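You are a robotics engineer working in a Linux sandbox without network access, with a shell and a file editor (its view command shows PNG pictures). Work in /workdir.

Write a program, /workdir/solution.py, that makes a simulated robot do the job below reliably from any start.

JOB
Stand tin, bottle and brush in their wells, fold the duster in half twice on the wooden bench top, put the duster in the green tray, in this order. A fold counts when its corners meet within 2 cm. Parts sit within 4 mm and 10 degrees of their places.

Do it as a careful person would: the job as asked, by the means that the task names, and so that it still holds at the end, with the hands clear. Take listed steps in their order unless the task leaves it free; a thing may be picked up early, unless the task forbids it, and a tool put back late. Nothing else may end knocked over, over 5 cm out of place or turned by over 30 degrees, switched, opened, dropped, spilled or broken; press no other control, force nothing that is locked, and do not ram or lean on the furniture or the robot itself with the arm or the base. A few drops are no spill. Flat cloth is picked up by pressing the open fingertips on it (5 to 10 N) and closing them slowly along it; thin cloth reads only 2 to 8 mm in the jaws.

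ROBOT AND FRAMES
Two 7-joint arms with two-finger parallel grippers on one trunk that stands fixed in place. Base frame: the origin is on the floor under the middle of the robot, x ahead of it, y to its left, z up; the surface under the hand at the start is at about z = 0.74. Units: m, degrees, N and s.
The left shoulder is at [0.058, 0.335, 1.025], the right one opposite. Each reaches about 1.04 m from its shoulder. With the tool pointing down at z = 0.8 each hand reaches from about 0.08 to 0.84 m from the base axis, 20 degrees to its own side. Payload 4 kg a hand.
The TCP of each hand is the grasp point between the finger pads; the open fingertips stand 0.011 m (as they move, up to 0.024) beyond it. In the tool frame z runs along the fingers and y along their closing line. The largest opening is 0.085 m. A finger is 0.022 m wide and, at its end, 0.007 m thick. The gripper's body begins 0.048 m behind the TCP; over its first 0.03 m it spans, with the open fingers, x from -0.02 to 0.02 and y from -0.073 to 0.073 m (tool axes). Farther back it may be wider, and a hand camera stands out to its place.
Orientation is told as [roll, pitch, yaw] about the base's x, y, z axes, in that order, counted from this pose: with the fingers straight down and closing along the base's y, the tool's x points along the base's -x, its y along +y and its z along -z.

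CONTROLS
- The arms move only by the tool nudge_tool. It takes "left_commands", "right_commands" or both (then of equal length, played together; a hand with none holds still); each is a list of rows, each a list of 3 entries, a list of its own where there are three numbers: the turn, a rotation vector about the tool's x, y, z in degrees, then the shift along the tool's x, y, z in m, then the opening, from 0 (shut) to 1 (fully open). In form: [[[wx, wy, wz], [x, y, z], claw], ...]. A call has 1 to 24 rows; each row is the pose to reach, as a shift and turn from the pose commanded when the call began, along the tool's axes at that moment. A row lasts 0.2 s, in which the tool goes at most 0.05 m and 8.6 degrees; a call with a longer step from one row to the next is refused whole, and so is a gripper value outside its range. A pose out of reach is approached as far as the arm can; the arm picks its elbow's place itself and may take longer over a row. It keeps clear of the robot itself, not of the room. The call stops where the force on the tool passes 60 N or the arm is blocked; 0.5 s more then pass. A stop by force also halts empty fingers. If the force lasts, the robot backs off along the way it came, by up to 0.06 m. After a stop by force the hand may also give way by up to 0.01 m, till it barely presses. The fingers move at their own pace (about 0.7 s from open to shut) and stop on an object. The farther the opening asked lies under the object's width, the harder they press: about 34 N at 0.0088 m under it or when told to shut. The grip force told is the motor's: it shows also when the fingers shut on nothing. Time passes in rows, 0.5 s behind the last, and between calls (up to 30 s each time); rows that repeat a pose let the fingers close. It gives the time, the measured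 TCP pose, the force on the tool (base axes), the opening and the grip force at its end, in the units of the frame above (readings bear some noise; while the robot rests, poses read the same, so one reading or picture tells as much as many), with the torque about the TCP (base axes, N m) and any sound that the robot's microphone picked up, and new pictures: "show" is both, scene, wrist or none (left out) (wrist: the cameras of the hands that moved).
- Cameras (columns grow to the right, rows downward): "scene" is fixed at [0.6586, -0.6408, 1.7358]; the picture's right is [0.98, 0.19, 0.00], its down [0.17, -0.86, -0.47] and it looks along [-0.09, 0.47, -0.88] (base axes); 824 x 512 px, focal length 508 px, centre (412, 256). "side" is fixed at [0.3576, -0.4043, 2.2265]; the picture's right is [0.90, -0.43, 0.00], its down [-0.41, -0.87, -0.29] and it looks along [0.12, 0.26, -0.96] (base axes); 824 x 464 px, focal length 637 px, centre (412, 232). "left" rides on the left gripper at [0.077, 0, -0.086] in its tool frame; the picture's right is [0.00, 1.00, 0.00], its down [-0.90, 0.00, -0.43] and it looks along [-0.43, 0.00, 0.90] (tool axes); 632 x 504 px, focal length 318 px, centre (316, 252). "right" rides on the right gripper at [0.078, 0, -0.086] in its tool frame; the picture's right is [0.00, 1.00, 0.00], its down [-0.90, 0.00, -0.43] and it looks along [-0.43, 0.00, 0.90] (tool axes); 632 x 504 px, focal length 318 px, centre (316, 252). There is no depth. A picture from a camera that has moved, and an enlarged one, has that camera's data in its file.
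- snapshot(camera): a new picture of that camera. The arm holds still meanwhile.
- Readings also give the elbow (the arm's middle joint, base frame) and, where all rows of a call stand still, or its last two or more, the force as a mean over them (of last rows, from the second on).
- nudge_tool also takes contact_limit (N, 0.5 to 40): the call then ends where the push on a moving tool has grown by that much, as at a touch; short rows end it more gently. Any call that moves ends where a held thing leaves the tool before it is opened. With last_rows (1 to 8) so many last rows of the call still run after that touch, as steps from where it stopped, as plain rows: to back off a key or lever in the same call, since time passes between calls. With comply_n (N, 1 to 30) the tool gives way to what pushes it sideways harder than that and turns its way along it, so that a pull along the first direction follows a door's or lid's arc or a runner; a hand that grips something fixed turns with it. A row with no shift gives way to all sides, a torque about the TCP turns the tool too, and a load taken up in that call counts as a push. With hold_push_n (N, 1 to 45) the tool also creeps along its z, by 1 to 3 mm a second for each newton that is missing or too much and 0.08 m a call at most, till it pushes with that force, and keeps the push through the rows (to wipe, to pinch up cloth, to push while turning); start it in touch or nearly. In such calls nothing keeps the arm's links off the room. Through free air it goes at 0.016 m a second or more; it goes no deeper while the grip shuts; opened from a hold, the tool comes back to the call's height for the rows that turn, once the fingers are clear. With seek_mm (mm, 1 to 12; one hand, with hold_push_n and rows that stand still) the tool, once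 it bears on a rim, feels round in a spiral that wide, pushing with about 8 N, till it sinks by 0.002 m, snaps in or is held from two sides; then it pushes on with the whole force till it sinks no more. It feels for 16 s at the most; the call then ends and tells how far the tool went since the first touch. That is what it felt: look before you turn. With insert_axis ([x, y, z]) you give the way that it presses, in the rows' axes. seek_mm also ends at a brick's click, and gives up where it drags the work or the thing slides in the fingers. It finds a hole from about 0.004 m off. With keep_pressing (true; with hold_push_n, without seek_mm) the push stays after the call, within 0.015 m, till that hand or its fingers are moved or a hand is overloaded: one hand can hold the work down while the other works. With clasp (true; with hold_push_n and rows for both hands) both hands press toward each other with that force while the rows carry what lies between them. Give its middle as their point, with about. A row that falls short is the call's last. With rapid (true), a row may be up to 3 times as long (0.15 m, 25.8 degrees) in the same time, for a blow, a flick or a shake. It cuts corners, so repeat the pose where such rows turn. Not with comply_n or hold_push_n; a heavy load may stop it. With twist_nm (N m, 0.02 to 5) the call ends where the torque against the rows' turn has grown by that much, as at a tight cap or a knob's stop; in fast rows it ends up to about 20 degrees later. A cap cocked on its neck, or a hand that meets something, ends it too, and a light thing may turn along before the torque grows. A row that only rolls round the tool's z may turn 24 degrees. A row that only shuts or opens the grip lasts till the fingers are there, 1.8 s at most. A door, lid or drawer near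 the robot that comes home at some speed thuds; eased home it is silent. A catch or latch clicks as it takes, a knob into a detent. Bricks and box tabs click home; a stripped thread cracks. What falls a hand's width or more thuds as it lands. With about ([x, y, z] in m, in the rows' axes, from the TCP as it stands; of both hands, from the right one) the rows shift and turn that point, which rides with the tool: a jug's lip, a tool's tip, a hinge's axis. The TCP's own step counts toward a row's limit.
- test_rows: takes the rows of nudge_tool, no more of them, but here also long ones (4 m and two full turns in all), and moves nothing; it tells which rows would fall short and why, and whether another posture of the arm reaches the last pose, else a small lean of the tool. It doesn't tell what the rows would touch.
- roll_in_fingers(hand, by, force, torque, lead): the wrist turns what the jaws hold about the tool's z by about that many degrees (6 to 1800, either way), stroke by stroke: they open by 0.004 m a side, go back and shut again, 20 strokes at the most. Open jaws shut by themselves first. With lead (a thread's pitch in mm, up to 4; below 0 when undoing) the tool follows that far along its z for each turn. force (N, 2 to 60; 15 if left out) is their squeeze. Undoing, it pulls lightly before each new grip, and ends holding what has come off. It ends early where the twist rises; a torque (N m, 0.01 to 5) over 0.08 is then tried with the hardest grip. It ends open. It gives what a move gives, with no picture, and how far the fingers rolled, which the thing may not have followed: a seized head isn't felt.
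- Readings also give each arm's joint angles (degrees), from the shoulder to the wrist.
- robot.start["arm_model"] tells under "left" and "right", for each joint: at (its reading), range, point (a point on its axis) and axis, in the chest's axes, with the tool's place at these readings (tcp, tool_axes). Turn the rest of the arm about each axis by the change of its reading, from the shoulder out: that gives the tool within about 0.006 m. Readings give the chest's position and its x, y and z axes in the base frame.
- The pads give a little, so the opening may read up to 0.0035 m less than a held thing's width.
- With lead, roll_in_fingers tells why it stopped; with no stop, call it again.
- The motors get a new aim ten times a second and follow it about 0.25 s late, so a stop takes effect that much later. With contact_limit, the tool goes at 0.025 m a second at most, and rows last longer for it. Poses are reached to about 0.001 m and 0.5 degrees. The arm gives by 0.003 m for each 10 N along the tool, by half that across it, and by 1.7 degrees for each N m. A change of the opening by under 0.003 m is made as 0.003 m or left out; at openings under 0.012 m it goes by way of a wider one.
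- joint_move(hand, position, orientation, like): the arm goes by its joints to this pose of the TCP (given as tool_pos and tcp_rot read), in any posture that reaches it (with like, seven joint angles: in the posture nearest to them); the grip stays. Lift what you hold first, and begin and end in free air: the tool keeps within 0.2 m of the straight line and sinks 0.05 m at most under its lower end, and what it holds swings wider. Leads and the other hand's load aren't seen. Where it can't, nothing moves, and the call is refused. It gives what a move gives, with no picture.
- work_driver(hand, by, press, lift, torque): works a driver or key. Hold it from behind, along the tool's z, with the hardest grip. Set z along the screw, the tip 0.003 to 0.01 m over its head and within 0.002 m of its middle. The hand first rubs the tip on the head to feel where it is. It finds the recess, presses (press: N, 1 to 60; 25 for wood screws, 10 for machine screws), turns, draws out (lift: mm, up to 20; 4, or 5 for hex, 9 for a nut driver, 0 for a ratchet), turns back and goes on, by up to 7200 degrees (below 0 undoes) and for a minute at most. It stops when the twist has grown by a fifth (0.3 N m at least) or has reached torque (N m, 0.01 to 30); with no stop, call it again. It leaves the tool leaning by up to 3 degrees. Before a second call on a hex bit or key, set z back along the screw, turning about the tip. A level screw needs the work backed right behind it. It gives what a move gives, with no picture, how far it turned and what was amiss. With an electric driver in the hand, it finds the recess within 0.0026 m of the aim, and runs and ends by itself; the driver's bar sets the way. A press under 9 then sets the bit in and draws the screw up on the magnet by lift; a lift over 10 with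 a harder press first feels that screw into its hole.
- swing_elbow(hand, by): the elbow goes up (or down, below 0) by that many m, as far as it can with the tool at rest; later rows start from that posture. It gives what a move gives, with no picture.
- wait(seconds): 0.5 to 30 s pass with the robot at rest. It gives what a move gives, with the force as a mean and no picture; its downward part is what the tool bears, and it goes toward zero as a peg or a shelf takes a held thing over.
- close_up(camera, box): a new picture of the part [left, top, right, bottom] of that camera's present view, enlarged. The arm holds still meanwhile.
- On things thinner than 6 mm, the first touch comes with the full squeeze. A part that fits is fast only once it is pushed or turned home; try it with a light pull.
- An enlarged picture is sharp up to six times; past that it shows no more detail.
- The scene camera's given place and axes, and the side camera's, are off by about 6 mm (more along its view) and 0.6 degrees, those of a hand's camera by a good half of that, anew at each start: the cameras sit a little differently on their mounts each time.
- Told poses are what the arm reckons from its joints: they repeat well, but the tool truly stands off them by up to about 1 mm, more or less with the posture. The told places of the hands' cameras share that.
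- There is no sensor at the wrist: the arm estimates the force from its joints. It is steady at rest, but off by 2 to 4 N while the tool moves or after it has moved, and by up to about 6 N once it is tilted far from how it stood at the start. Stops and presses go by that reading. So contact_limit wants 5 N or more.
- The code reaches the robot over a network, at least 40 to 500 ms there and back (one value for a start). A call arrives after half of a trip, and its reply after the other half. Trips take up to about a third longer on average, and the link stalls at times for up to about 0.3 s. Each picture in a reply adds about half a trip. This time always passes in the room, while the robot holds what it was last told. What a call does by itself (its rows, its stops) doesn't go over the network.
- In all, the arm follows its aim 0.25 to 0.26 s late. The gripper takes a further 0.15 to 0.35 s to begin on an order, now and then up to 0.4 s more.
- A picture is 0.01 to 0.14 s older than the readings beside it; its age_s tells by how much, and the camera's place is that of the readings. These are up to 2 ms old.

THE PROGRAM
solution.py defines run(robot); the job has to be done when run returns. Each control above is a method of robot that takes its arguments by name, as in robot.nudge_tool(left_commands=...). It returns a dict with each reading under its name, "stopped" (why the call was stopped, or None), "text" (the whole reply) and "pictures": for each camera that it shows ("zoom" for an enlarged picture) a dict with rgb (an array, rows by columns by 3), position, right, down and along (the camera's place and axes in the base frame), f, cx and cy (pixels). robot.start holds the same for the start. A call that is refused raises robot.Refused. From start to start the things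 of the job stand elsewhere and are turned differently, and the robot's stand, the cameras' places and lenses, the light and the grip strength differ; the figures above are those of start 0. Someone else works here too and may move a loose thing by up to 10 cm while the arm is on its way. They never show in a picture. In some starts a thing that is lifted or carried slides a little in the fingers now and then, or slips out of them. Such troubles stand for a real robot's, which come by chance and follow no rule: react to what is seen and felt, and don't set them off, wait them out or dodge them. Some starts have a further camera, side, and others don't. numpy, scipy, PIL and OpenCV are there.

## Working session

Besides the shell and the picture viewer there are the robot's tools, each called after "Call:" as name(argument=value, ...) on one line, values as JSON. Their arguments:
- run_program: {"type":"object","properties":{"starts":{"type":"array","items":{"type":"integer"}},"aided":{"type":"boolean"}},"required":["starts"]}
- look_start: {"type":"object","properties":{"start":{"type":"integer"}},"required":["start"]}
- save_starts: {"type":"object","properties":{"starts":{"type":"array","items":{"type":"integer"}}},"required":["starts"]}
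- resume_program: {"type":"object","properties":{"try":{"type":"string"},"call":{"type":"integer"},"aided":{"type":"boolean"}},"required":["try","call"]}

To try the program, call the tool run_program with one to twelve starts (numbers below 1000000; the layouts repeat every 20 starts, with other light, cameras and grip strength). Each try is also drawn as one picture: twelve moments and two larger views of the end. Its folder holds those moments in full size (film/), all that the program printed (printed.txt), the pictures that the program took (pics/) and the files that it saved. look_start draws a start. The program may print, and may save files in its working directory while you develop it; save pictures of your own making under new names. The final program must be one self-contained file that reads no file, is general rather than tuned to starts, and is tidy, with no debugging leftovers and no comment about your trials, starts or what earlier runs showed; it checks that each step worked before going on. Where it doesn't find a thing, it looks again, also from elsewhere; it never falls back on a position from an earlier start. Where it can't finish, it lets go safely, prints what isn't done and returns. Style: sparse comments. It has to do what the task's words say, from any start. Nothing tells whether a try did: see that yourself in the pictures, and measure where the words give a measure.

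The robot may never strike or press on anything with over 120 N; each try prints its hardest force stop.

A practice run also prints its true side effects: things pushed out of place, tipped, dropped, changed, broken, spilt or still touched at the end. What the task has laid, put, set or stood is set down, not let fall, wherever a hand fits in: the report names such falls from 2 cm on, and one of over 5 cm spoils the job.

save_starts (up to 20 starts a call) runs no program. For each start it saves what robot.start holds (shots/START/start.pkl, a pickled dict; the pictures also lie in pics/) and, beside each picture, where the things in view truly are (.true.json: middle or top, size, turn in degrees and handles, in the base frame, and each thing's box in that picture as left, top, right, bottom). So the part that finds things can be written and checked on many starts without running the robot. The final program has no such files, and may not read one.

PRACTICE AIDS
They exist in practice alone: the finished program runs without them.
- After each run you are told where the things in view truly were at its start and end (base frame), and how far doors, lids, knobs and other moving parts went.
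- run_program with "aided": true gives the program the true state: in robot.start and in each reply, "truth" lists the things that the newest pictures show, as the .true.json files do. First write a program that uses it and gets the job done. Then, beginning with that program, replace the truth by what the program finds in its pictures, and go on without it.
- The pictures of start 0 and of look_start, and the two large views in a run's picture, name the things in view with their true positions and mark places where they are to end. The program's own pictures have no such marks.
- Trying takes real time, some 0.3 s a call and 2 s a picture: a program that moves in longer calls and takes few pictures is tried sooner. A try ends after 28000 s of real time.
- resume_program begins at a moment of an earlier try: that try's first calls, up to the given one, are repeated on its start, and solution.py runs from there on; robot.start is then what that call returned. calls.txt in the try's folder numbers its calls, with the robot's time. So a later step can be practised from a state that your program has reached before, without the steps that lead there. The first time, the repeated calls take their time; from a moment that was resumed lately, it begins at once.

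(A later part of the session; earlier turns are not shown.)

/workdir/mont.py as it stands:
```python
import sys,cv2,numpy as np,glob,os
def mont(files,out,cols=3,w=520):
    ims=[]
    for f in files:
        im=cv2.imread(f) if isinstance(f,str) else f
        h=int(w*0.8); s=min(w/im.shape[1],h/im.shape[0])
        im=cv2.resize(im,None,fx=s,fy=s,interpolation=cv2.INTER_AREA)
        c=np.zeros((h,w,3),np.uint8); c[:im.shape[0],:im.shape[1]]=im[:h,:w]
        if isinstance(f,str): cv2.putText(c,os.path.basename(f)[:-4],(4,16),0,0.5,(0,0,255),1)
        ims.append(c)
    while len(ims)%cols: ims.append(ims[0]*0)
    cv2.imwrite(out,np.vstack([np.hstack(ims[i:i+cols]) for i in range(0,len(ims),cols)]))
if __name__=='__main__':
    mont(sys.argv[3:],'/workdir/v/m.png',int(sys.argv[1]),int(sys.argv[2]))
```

Call:
run_program(starts=[140,143,147,151,153,158], aided=true)

```text
start 140: the program ran to its end; ended at 61 s after 37 calls; force stops 0; side effects: none; picture: runs/018_start140/film.png
truly, at the start (base frame, m): green tray middle [0.648, -0.282, 0.752], turned 2.0 degrees; polish tin middle [0.59, 0.267, 0.758], turned 67.0 degrees; oil bottle middle [0.762, 0.12, 0.789], turned -82.0 degrees; track brush middle [0.734, 0.186, 0.783], turned 8.0 degrees; duster middle [0.59, 0.01, 0.742], its own corners [[0.415, 0.15, 0.741], [0.448, -0.161, 0.741], [0.765, -0.126, 0.742], [0.729, 0.17, 0.741]], 98% lying open; wooden bench top top [0.612, -0.075, 0.74], turned 90.0 degrees; green tray top [0.608, -0.283, 0.744], turned 2.0 degrees; guide block middle [0.595, 0.405, 0.751], turned -90.0 degrees
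truly, at the end (base frame, m): green tray middle [0.648, -0.281, 0.752], turned 2.0 degrees; polish tin middle [0.752, -0.339, 0.762], turned 75.0 degrees; oil bottle middle [0.749, -0.267, 0.793], turned -76.0 degrees; track brush middle [0.734, 0.186, 0.783], turned 8.0 degrees; duster middle [0.59, 0.01, 0.742], its own corners [[0.415, 0.15, 0.741], [0.448, -0.161, 0.741], [0.765, -0.126, 0.742], [0.729, 0.17, 0.741]], 98% lying open; wooden bench top top [0.612, -0.075, 0.74], turned 90.0 degrees; green tray top [0.608, -0.283, 0.744], turned 2.0 degrees; guide block middle [0.665, 0.405, 0.751], turned -90.0 degrees; dust seal middle [0.49, 0.575, 0.752], turned -90.0 degrees; guide block middle [0.595, 0.405, 0.751], turned -90.0 degrees; sash stile middle [0.665, 0.48, 0.8], turned -180.0 degrees; sash roller middle [0.57, 0.575, 0.758], turned -90.0 degrees; sash roller middle [0.57, 0.49, 0.758], turned -90.0 degrees; roller rail middle [0.455, 0.775, 0.762], turned -90.0 degrees; sash stile middle [0.665, 0.565, 0.8], turned -180.0 degrees
truly, parts that move: brown card box inner wall turns from 90 (shut) to 0 (open) degrees: -0 at the start, -0 to -0 on the way, -0 at the end; brown card box left front ear turns from 90 (shut) to 0 (open) degrees: -0 at the start, -0 to -0 on the way, -0 at the end

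start 143: the program ran to its end; ended at 66 s after 36 calls; force stops 0; side effects: none; picture: runs/018_start143/film.png
truly, at the start (base frame, m): green tray middle [0.577, -0.295, 0.752], turned -12.0 degrees; polish tin middle [0.646, 0.282, 0.758], turned -115.0 degrees; oil bottle middle [0.731, 0.179, 0.789], turned 66.0 degrees; track brush middle [0.555, 0.29, 0.783], turned -34.0 degrees; duster middle [0.511, 0.077, 0.742], its own corners [[0.344, 0.225, 0.741], [0.361, -0.087, 0.741], [0.679, -0.067, 0.742], [0.658, 0.23, 0.741]], 98% lying open; wooden bench top top [0.562, -0.025, 0.74], turned 90.0 degrees; green tray top [0.538, -0.286, 0.744], turned -12.0 degrees; guide block middle [0.545, 0.455, 0.751], turned -90.0 degrees; guide block middle [0.615, 0.455, 0.751], turned -90.0 degrees; sash stile middle [0.615, 0.53, 0.8], turned -180.0 degrees; sash roller middle [0.52, 0.54, 0.758], turned -90.0 degrees; roller carton middle [0.425, -0.51, 0.75], turned 0.0 degrees
truly, at the end (base frame, m): green tray middle [0.577, -0.294, 0.752], turned -12.0 degrees; polish tin middle [0.664, -0.376, 0.762], turned -146.0 degrees; oil bottle middle [0.68, -0.305, 0.793], turned 61.0 degrees; track brush middle [0.555, 0.29, 0.783], turned -34.0 degrees; duster middle [0.511, 0.077, 0.742], its own corners [[0.344, 0.225, 0.741], [0.361, -0.087, 0.741], [0.679, -0.067, 0.742], [0.658, 0.23, 0.741]], 98% lying open; wooden bench top top [0.562, -0.025, 0.74], turned 90.0 degrees; green tray top [0.538, -0.286, 0.744], turned -12.0 degrees; guide block middle [0.545, 0.455, 0.751], turned -90.0 degrees; guide block middle [0.615, 0.455, 0.751], turned -90.0 degrees; dust seal middle [0.44, 0.625, 0.752], turned -90.0 degrees;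 sash stile middle [0.615, 0.53, 0.8], turned -180.0 degrees; sash roller middle [0.52, 0.54, 0.758], turned -90.0 degrees; sash roller middle [0.52, 0.625, 0.758], turned -90.0 degrees; sash stile middle [0.615, 0.615, 0.8], turned -180.0 degrees; roller rail middle [0.405, 0.825, 0.762], turned -90.0 degrees

start 147: the program ran to its end; ended at 7 s after 3 calls; force stops 0; side effects: none; picture: runs/018_start147/film.png
truly, at the start (base frame, m): green tray middle [0.504, -0.207, 0.752], turned 28.0 degrees; polish tin middle [0.669, 0.391, 0.758], turned -16.0 degrees; oil bottle middle [0.511, 0.345, 0.789], turned 26.0 degrees; track brush middle [0.587, 0.393, 0.783], turned -108.0 degrees; duster middle [0.49, 0.16, 0.742], its own corners [[0.315, 0.299, 0.741], [0.348, -0.011, 0.741], [0.665, 0.024, 0.742], [0.629, 0.32, 0.741]], 98% lying open; wooden bench top top [0.511, 0.075, 0.74], turned 90.0 degrees; green tray top [0.469, -0.226, 0.744], turned 28.0 degrees; guide block middle [0.565, 0.555, 0.751], turned -90.0 degrees; guide block middle [0.495, 0.555, 0.751], turned -90.0 degrees; sash stile middle [0.565, 0.63, 0.8], turned -180.0 degrees; sash roller middle [0.47, 0.64, 0.758], turned -90.0 degrees; sash stile middle [0.565, 0.715, 0.8], turned -180.0 degrees; rivet carton middle [0.51, -0.41, 0.748], turned 0.0 degrees; roller carton middle [0.375, -0.41, 0.75], turned 0.0 degrees; dust seal middle [0.39, 0.725, 0.752], turned -90.0 degrees
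truly, at the end (base frame, m): green tray middle [0.504, -0.207, 0.752], turned 28.0 degrees; polish tin middle [0.669, 0.391, 0.758], turned -16.0 degrees; oil bottle middle [0.511, 0.345, 0.789], turned 26.0 degrees; track brush middle [0.587, 0.393, 0.783], turned -108.0 degrees; duster middle [0.49, 0.16, 0.742], its own corners [[0.315, 0.299, 0.741], [0.348, -0.011, 0.741], [0.665, 0.024, 0.742], [0.629, 0.32, 0.741]], 98% lying open; wooden bench top top [0.511, 0.075, 0.74], turned 90.0 degrees; green tray top [0.469, -0.226, 0.744], turned 28.0 degrees; roller carton middle [0.375, -0.41, 0.75], turned 0.0 degrees; rivet carton middle [0.51, -0.41, 0.748], turned 0.0 degrees; brown card box inner wall middle [0.465, -0.521, 0.741], turned to -0.0 degrees (shut 90.0, open 0.0)
truly, parts that move: brown card box inner wall turns from 90 (shut) to 0 (open) degrees: -0 at the start, -0 to -0 on the way, -0 at the end

start 151: the program ran to its end; ended at 97 s after 49 calls; force stops 0; side effects: none; picture: runs/018_start151/film.png
truly, at the start (base frame, m): green tray middle [0.592, -0.261, 0.752], turned -25.0 degrees; polish tin middle [0.736, 0.301, 0.758], turned -75.0 degrees; oil bottle middle [0.498, 0.342, 0.789], turned 33.0 degrees; track brush middle [0.659, 0.369, 0.783], turned -75.0 degrees; duster middle [0.54, 0.11, 0.742], its own corners [[0.365, 0.249, 0.741], [0.398, -0.061, 0.741], [0.715, -0.026, 0.742], [0.68, 0.269, 0.741]], 98% lying open; wooden bench top top [0.561, 0.025, 0.74], turned 90.0 degrees; green tray top [0.556, -0.244, 0.744], turned -25.0 degrees; rivet carton middle [0.56, -0.46, 0.748], turned 0.0 degrees; roller carton middle [0.425, -0.46, 0.75], turned 0.0 degrees; guide block middle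 [0.545, 0.505, 0.751], turned -90.0 degrees; guide block middle [0.615, 0.505, 0.751], turned -90.0 degrees; sash stile middle [0.615, 0.58, 0.8], turned -180.0 degrees; sash roller middle [0.52, 0.59, 0.758], turned -90.0 degrees
truly, at the end (base frame, m): green tray middle [0.592, -0.261, 0.752], turned -25.0 degrees; polish tin middle [0.658, -0.361, 0.762], turned -90.0 degrees; oil bottle middle [0.689, -0.294, 0.793], turned 29.0 degrees; track brush middle [0.714, -0.24, 0.787], turned 162.0 degrees; duster middle [0.54, 0.11, 0.742], its own corners [[0.365, 0.249, 0.741], [0.398, -0.061, 0.741], [0.715, -0.026, 0.742], [0.68, 0.269, 0.741]], 98% lying open; wooden bench top top [0.561, 0.025, 0.74], turned 90.0 degrees; green tray top [0.556, -0.244, 0.744], turned -25.0 degrees; dust seal middle [0.44, 0.675, 0.752], turned -90.0 degrees; sash roller middle [0.52, 0.59, 0.758], turned -90.0 degrees; guide block middle [0.545, 0.505, 0.751], turned -90.0 degrees; sash roller middle [0.52, 0.675, 0.758], turned -90.0 degrees; rivet carton middle [0.56, -0.46, 0.748], turned 0.0 degrees; sash stile middle [0.615, 0.58, 0.8], turned -180.0 degrees; sash stile middle [0.615, 0.665, 0.8], turned -180.0 degrees; guide block middle [0.615, 0.505, 0.751], turned -90.0 degrees; roller rail middle [0.405, 0.875, 0.762], turned -90.0 degrees
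truly, parts that move: brown card box inner wall turns from 90 (shut) to 0 (open) degrees: -0 at the start, -0 to -0 on the way, -0 at the end; brown card box left front ear turns from 90 (shut) to 0 (open) degrees: -0 at the start, -0 to -0 on the way, -0 at the end; brown card box wall top turns from 90 (shut) to 0 (open) degrees: -0 at the start, -0 to -0 on the way, -0 at the end; brown card box front wall turns from 90 (shut) to 0 (open) degrees: -0 at the start, -0 to -0 on the way, -0 at the end

start 153: the program ran to its end; ended at 95 s after 48 calls; force stops 0; side effects: none; picture: runs/018_start153/film.png
truly, at the start (base frame, m): green tray middle [0.567, -0.299, 0.752], turned 78.0 degrees; polish tin middle [0.674, 0.293, 0.758], turned 12.0 degrees; oil bottle middle [0.547, 0.247, 0.79], turned -115.0 degrees; track brush middle [0.611, 0.325, 0.783], turned -131.0 degrees; duster middle [0.528, 0.087, 0.742], its own corners [[0.355, 0.224, 0.741], [0.388, -0.082, 0.741], [0.701, -0.049, 0.742], [0.669, 0.243, 0.741]], 96% lying open; wooden bench top top [0.562, -0.025, 0.74], turned 90.0 degrees; green tray top [0.559, -0.338, 0.744], turned 78.0 degrees; guide block middle [0.545, 0.455, 0.751], turned -90.0 degrees; guide block middle [0.615, 0.455, 0.751], turned -90.0 degrees; sash stile middle [0.615, 0.53, 0.8], turned -180.0 degrees; sash roller middle [0.52, 0.54, 0.758], turned -90.0 degrees; sash stile middle [0.615, 0.615, 0.8], turned -180.0 degrees; sash roller middle [0.52, 0.625, 0.758], turned -90.0 degrees; rivet carton middle [0.56, -0.51, 0.748], turned 0.0 degrees; roller carton middle [0.425, -0.51, 0.75], turned 0.0 degrees
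truly, at the end (base frame, m): green tray middle [0.566, -0.299, 0.752], turned 79.0 degrees; polish tin middle [0.657, 0.227, 0.76], turned -12.0 degrees; oil bottle middle [0.576, -0.197, 0.793], turned -133.0 degrees; track brush middle [0.519, -0.185, 0.787], turned -129.0 degrees; duster middle [0.528, 0.087, 0.742], its own corners [[0.355, 0.224, 0.741], [0.388, -0.082, 0.741], [0.701, -0.049, 0.742], [0.668, 0.243, 0.741]], 96% lying open; wooden bench top top [0.562, -0.025, 0.74], turned 90.0 degrees; green tray top [0.558, -0.338, 0.744], turned 79.0 degrees; roller carton middle [0.425, -0.51, 0.75], turned 0.0 degrees; brown card box right front ear middle [0.402, -0.681, 0.741], turned to -0.0 degrees (shut 90.0, open 0.0); brown card box inner wall middle [0.515, -0.621, 0.741], turned to -0.0 degrees (shut 90.0, open 0.0); brown card box wall top middle [0.515, -0.65, 0.741], turned to -0.0 degrees (shut 90.0, open 0.0); rivet carton middle [0.56, -0.51, 0.748], turned 0.0 degrees; brown card box front wall middle [0.515, -0.68, 0.741], turned to -0.0 degrees (shut 90.0, open 0.0); brown card box right side middle [0.402, -0.798, 0.741], turned to 0.0 degrees (shut 90.0, open 0.0); brown card box middle [0.515, -0.798, 0.741], turned -180.0 degrees; brown card box left front ear middle [0.628, -0.681, 0.741], turned to -0.0 degrees (shut 90.0, open 0.0)
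truly, parts that move: brown card box right front ear turns from 90 (shut) to 0 (open) degrees: -0 at the start, -0 to -0 on the way, -0 at the end; brown card box inner wall turns from 90 (shut) to 0 (open) degrees: -0 at the start, -0 to -0 on the way, -0 at the end; brown card box wall top turns from 90 (shut) to 0 (open) degrees: -0 at the start, -0 to -0 on the way, -0 at the end; brown card box front wall turns from 90 (shut) to 0 (open) degrees: -0 at the start, -0 to -0 on the way, -0 at the end; brown card box right side turns from 90 (shut) to 0 (open) degrees: 0 at the start, 0 to 0 on the way, 0 at the end; brown card box left front ear turns from 90 (shut) to 0 (open) degrees: -0 at the start, -0 to -0 on the way, -0 at the end

start 158: the program ran to its end; ended at 69 s after 37 calls; force stops 0; side effects: none; picture: runs/018_start158/film.png
truly, at the start (base frame, m): green tray middle [0.589, -0.331, 0.752], turned 150.0 degrees; polish tin middle [0.755, 0.189, 0.758], turned -116.0 degrees; oil bottle middle [0.536, 0.246, 0.789], turned -117.0 degrees; track brush middle [0.731, 0.028, 0.783], turned -98.0 degrees; duster middle [0.54, 0.01, 0.742], its own corners [[0.365, 0.149, 0.741], [0.398, -0.161, 0.741], [0.715, -0.126, 0.742], [0.679, 0.17, 0.741]], 98% lying open; wooden bench top top [0.562, -0.075, 0.74], turned 90.0 degrees; green tray top [0.624, -0.351, 0.744], turned 150.0 degrees; guide block middle [0.545, 0.405, 0.751], turned -90.0 degrees; roller carton middle [0.425, -0.56, 0.75], turned 0.0 degrees; guide block middle [0.615, 0.405, 0.751], turned -90.0 degrees; rivet carton middle [0.56, -0.56, 0.748], turned 0.0 degrees
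truly, at the end (base frame, m): green tray middle [0.589, -0.331, 0.752], turned 150.0 degrees; polish tin middle [0.533, -0.227, 0.762], turned -151.0 degrees; oil bottle middle [0.496, -0.289, 0.793], turned -123.0 degrees; track brush middle [0.731, 0.028, 0.783], turned -98.0 degrees; duster middle [0.54, 0.01, 0.742], its own corners [[0.365, 0.149, 0.741], [0.398, -0.161, 0.741], [0.715, -0.126, 0.742], [0.679, 0.17, 0.741]], 98% lying open; wooden bench top top [0.562, -0.075, 0.74], turned 90.0 degrees; green tray top [0.624, -0.351, 0.744], turned 150.0 degrees; dust seal middle [0.44, 0.575, 0.752], turned -90.0 degrees; sash roller middle [0.52, 0.575, 0.758], turned -90.0 degrees; sash roller middle [0.52, 0.49, 0.758], turned -90.0 degrees; roller rail middle [0.405, 0.775, 0.762], turned -90.0 degrees; sash stile middle [0.615, 0.565, 0.8], turned -180.0 degrees; sash stile middle [0.615, 0.48, 0.8], turned -180.0 degrees; guide block middle [0.545, 0.405, 0.751], turned -90.0 degrees; guide block middle [0.615, 0.405, 0.751], turned -90.0 degrees
```

```bash
cd /workdir; for d in runs/017_*; do echo == $d; cat $d/log.txt; done
```

```text
== runs/017_*cat: 'runs/017_*/log.txt': No such file or directory
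```

```bash
cd /workdir && cat > lg.sh <<'E'
#!/bin/bash
# logs of the newest run
cd /workdir; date; n=$(ls runs | tail -1 | cut -d_ -f1)
for d in $(ls -d runs/${n}_start* | sort -t t -k3 -n); do echo == $d; grep -v -e '^  ' -e '^$' -e Traceback ${@} $d/log.txt | cut -c1-420; done
E
chmod +x lg.sh; ./lg.sh
```

```text
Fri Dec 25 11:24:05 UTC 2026
== runs/018_start140
[8.2, 4.7, -9.5, 96.2, 4.2, 69.6, -19.0] [-15.4, 6.7, -36.3, 95.4, 7.9, 70.2, -22.6]
tin [ 1.4 -0.3] [0. 0. 1.]
bottle [3.2 0.2] [0. 0. 1.]
brush [3.2 3.5] [0. 0. 1.]
tin right 22 -132 0.0147
21s gripped w50.0 F[-1 -2  1] inhand[-3.3 -0.  23.8] tilt0 z1 well[-162.   607.2] tray[3.2 0.2]
27s hover w49.6 F[-1 -2  0] inhand[-5.1  0.4 27.2] tilt0 z35 well[5.  0.2] tray[0.6 0.8]
STOP stopped in row 6 (right hand): the force on the tool changed by as much as was asked; the commanded pose now lies on the row's line, as far along as the tool got
30s touch w49.6 F[ 0 -3  1] inhand[-4.8 -0.1 27.4] tilt0 z4 well[1.  0.2] tray[ 0.6 -0.2]
34s done True w60.4 F[ 0 -1  0] inhand[ -5.9  -0.4 128. ] tilt0 z4 well[0.  0.2] tray[ 0.6 -0.2]
bottle right 30 -137 0.0133
44s gripped w34.0 F[-1 -1  2] inhand[-2.2  0.2 11.1] tilt0 z0 well[ 11.5 388.2] tray[ 0.6 -0.2]
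48s hover w34.0 F[-1 -3  0] inhand[-1.9 -0.  11.6] tilt1 z38 well[-1.5 -1.8] tray[1.  0.6]
STOP stopped in row 6 (right hand): the force on the tool changed by as much as was asked; the commanded pose now lies on the row's line, as far along as the tool got
51s touch w34.0 F[-1 -2  3] inhand[-2.1 -0.2 11.6] tilt0 z4 well[0.5 0.2] tray[1.  0.6]
55s done True w44.0 F[ 0 -1 -1] inhand[ -2.3  -0.5 111.5] tilt0 z4 well[-0.5  0.2] tray[1.  0.6]
brush right 30 -142 0.0118
<run_path>.Trouble: lost
== runs/018_start143
[12.0, 4.6, -5.0, 96.3, 3.3, 69.6, -17.9] [-14.4, 6.4, -35.1, 95.5, 7.8, 69.9, -22.3]
tin [3.9 1.5] [0. 0. 1.]
bottle [3.2 3.2] [0. 0. 1.]
brush [3.3 1.6] [0. 0. 1.]
tin right 37 -94 0.0113
23s gripped w50.0 F[-1  2  0] inhand[-9.1 -0.9 25.7] tilt0 z0 well[-16.8 658.6] tray[1.9 0.8]
30s hover w50.0 F[ 0  1 -2] inhand[-7.8 -1.  26.2] tilt0 z39 well[1.2 0.6] tray[1.1 1.4]
STOP stopped in row 6 (right hand): the force on the tool changed by as much as was asked; the commanded pose now lies on the row's line, as far along as the tool got
33s touch w50.0 F[0 0 0] inhand[-8.6 -0.3 24.9] tilt0 z4 well[ 0.2 -0.4] tray[1.1 0.4]
37s done True w60.5 F[-1  1  0] inhand[ -8.5  -0.8 126. ] tilt0 z4 well[-0.8 -0.4] tray[1.1 0.4]
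bottle right 37 -143 0.0124
48s gripped w33.5 F[ 0  1 -2] inhand[-1.3 -0.3 10.9] tilt0 z0 well[ 52.2 484.2] tray[1.1 0.4]
53s hover w33.5 F[-1  1 -2] inhand[-1.  -0.2 11.1] tilt0 z39 well[-0.8 -0.8] tray[1.1 0.2]
56s touch w33.5 F[-2 -1  3] inhand[-0.5 -0.9 11.6] tilt0 z4 well[1.2 0.2] tray[1.1 0.2]
60s done True w44.3 F[-1  1 -2] inhand[ -1.3  -1.6 112.1] tilt0 z4 well[1.2 0.2] tray[1.1 0.2]
brush right 22 -129 0.0124
<run_path>.Trouble: lost
== runs/018_start147
[36.8, 4.1, 22.0, 97.1, 1.0, 69.5, -15.1] [8.9, 4.5, -8.6, 96.5, 3.9, 69.3, -18.7]
tin [-19.2   4.9] [ 0.9 -0.5  0. ]
bottle [0.8 1. ] [0. 0. 1.]
brush [1.  1.2] [0. 0. 1.]
<run_path>.Trouble: lost
== runs/018_start151
[-12.3, 6.2, -32.5, 95.5, 7.2, 70.0, -21.9] [-0.7, 5.0, -19.0, 96.2, 4.9, 69.4, -19.7]
tin [-0.3 -0. ] [0. 0. 1.]
bottle [0.8 1.1] [0. 0. 1.]
brush [-0.8  0.7] [0. 0. 1.]
tin right 44 -137 0.0111
23s gripped w49.1 F[ 0  2 -2] inhand[-9.8  0.4 24.8] tilt0 z0 well[ 77.8 661.1] tray[-0.4 -0.6]
30s hover w49.1 F[ 2  2 -2] inhand[-9.  -0.4 24. ] tilt0 z40 well[-0.2  0.1] tray[-0.   0.1]
33s touch w49.1 F[3 1 1] inhand[-9.3  0.4 23.3] tilt0 z4 well[-0.2 -0.9] tray[-0.   0.1]
38s done True w60.3 F[ 2  2 -2] inhand[ -9.7  -0.2 123.8] tilt0 z4 well[-0.2 -0.9] tray[-0.   0.1]
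bottle right 22 -123 0.0146
50s gripped w33.5 F[ 0  0 -2] inhand[ 0.6  0.2 10.8] tilt0 z0 well[-191.7  637.8] tray[-0.   0.1]
57s hover w33.5 F[ 1  0 -3] inhand[ 0.4  0.2 10.7] tilt0 z40 well[ 0.3 -0.2] tray[ 0.  -0.5]
61s touch w33.5 F[-1  0  4] inhand[ 0.6 -0.7 10.8] tilt0 z4 well[0.3 0.8] tray[ 0.  -0.5]
65s done True w43.9 F[ 0  0 -3] inhand[  0.8  -1.4 110.8] tilt0 z4 well[0.3 0.8] tray[ 0.  -0.5]
brush right 44 -131 0.0088
77s gripped w22.1 F[0 2 0] inhand[1.  0.6 9.9] tilt0 z0 well[-55.  609.4] tray[ 0.  -0.5]
88s hover w22.1 F[ 2 -2 -3] inhand[ 1.1 -0.3 10.2] tilt0 z39 well[1.  0.4] tray[-0.2 -0.9]
91s touch w22.1 F[ 0 -3  4] inhand[1.  0.3 9.8] tilt0 z4 well[-0.   0.4] tray[-0.2 -0.9]
96s done True w32.5 F[ 0 -4 -3] inhand[  0.7   0.5 109.6] tilt0 z4 well[-0.   0.4] tray[-0.2 -0.9]
== runs/018_start153
[-16.1, 6.8, -37.2, 95.2, 8.2, 70.3, -22.7] [7.5, 4.9, -10.4, 96.1, 4.2, 69.7, -19.1]
tin [0.9 1.1] [0. 0. 1.]
bottle [0.3 2.7] [0. 0. 1.]
brush [1.  1.2] [0. 0. 1.]
tin left 22 267 0.0099
23s gripped w50.0 F[2 0 2] inhand[-3.8  0.1 26.4] tilt0 z0 well[ 25.4 505.2] tray[0.5 1.6]
STOP stopped in row 7 (left hand): the held thing left the tool; the commanded pose is now the measured one
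25s hover w39.4 F[0 1 2] inhand[ 33.  -39.3  81.9] tilt0 z1 well[  8.4 439.2] tray[0.5 1.6]
32s touch w39.4 F[0 0 2] inhand[ -15.6 -437.3   19.9] tilt0 z1 well[  8.4 439.2] tray[0.5 1.6]
37s done True w60.5 F[ 1 -1  1] inhand[ -16.1 -436.9  118.7] tilt0 z1 well[  8.4 439.2] tray[0.5 1.6]
bottle right 12 -130 0.0159
54s gripped w34.0 F[ 0 -1  0] inhand[ 0.7 -0.1  8. ] tilt2 z0 well[-33.2 446.2] tray[0.5 1.6]
59s hover w33.7 F[ 0  1 -1] inhand[-0.  -0.1  8. ] tilt2 z40 well[-0.2  1.2] tray[-0.1  1.5]
STOP stopped in row 6 (right hand): the force on the tool changed by as much as was asked; the commanded pose now lies on the row's line, as far along as the tool got
63s touch w33.7 F[0 0 2] inhand[-0.1  0.5  7.2] tilt2 z4 well[1.6 1. ] tray[0.9 1.5]
67s done True w44.5 F[-1  0  0] inhand[ -1.2   0.6 107.2] tilt0 z4 well[0.6 0. ] tray[0.9 1.5]
brush left 0 180 0.015
81s gripped w22.1 F[1 0 1] inhand[ 0.6 -0.1  4.5] tilt0 z0 well[ 94.5 510.6] tray[0.9 1.5]
86s hover w22.1 F[ 2 -1  0] inhand[0.7 0.  3.9] tilt0 z39 well[2.5 2.6] tray[0.4 0.2]
90s touch w22.1 F[0 1 4] inhand[1.1 0.5 4.6] tilt1 z4 well[ 2.5 -0.4] tray[0.4 0.2]
95s done True w31.6 F[1 0 2] inhand[  1.5  -0.4 104.8] tilt0 z4 well[2.5 0.6] tray[0.4 0.2]
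== runs/018_start158
[8.4, 4.6, -9.2, 96.5, 4.0, 69.3, -18.6] [-17.5, 6.7, -38.4, 95.5, 8.0, 69.9, -22.8]
tin [0.5 2.4] [0. 0. 1.]
bottle [ 1.  -0.8] [0. 0. 1.]
brush [-0.5  1.4] [0. 0. 1.]
tin right 44 -163 0.0107
22s gripped w49.6 F[-1  2  0] inhand[-8.8 -0.3 24.8] tilt0 z0 well[223.3 416.5] tray[0.4 0.8]
27s hover w49.6 F[ 1  0 -1] inhand[-8.6  0.3 23.6] tilt0 z40 well[0.3 0.5] tray[0.5 0.5]
STOP stopped in row 6 (right hand): the force on the tool changed by as much as was asked; the commanded pose now lies on the row's line, as far along as the tool got
31s touch w49.6 F[0 0 0] inhand[-9.1  0.3 24.6] tilt0 z4 well[ 1.3 -0.5] tray[0.5 0.5]
35s done True w59.5 F[0 2 0] inhand[ -8.9   0.6 124.7] tilt0 z4 well[ 1.3 -0.5] tray[0.5 0.5]
bottle right 12 -130 0.0161
48s gripped w33.6 F[0 0 0] inhand[-0.   0.2  9.7] tilt0 z0 well[ 39.3 534.9] tray[0.5 0.5]
53s hover w33.6 F[1 0 0] inhand[0.7 0.5 9.7] tilt1 z38 well[ 0.3 -0.1] tray[0.5 0.5]
STOP stopped in row 6 (right hand): the force on the tool changed by as much as was asked; the commanded pose now lies on the row's line, as far along as the tool got
57s touch w33.6 F[0 1 0] inhand[0.2 0.2 9.8] tilt0 z4 well[ 0.3 -0.1] tray[0.5 0.5]
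62s done True w43.5 F[0 0 0] inhand[ -0.5  -0.  110.1] tilt0 z4 well[ 0.3 -0.1] tray[0.5 0.5]
brush right 30 -182 0.0127
<run_path>.Trouble: lost
```

```bash
cd /workdir && python3 mont.py 3 630 $(for s in 140 143 158; do ls runs/018_start$s/pics/*.png | tail -1; done) $(ls runs/018_start147/pics/*.png | tail -2) $(ls runs/018_start151/pics/*right.png | tail -4)
```

```text
(no output)
```

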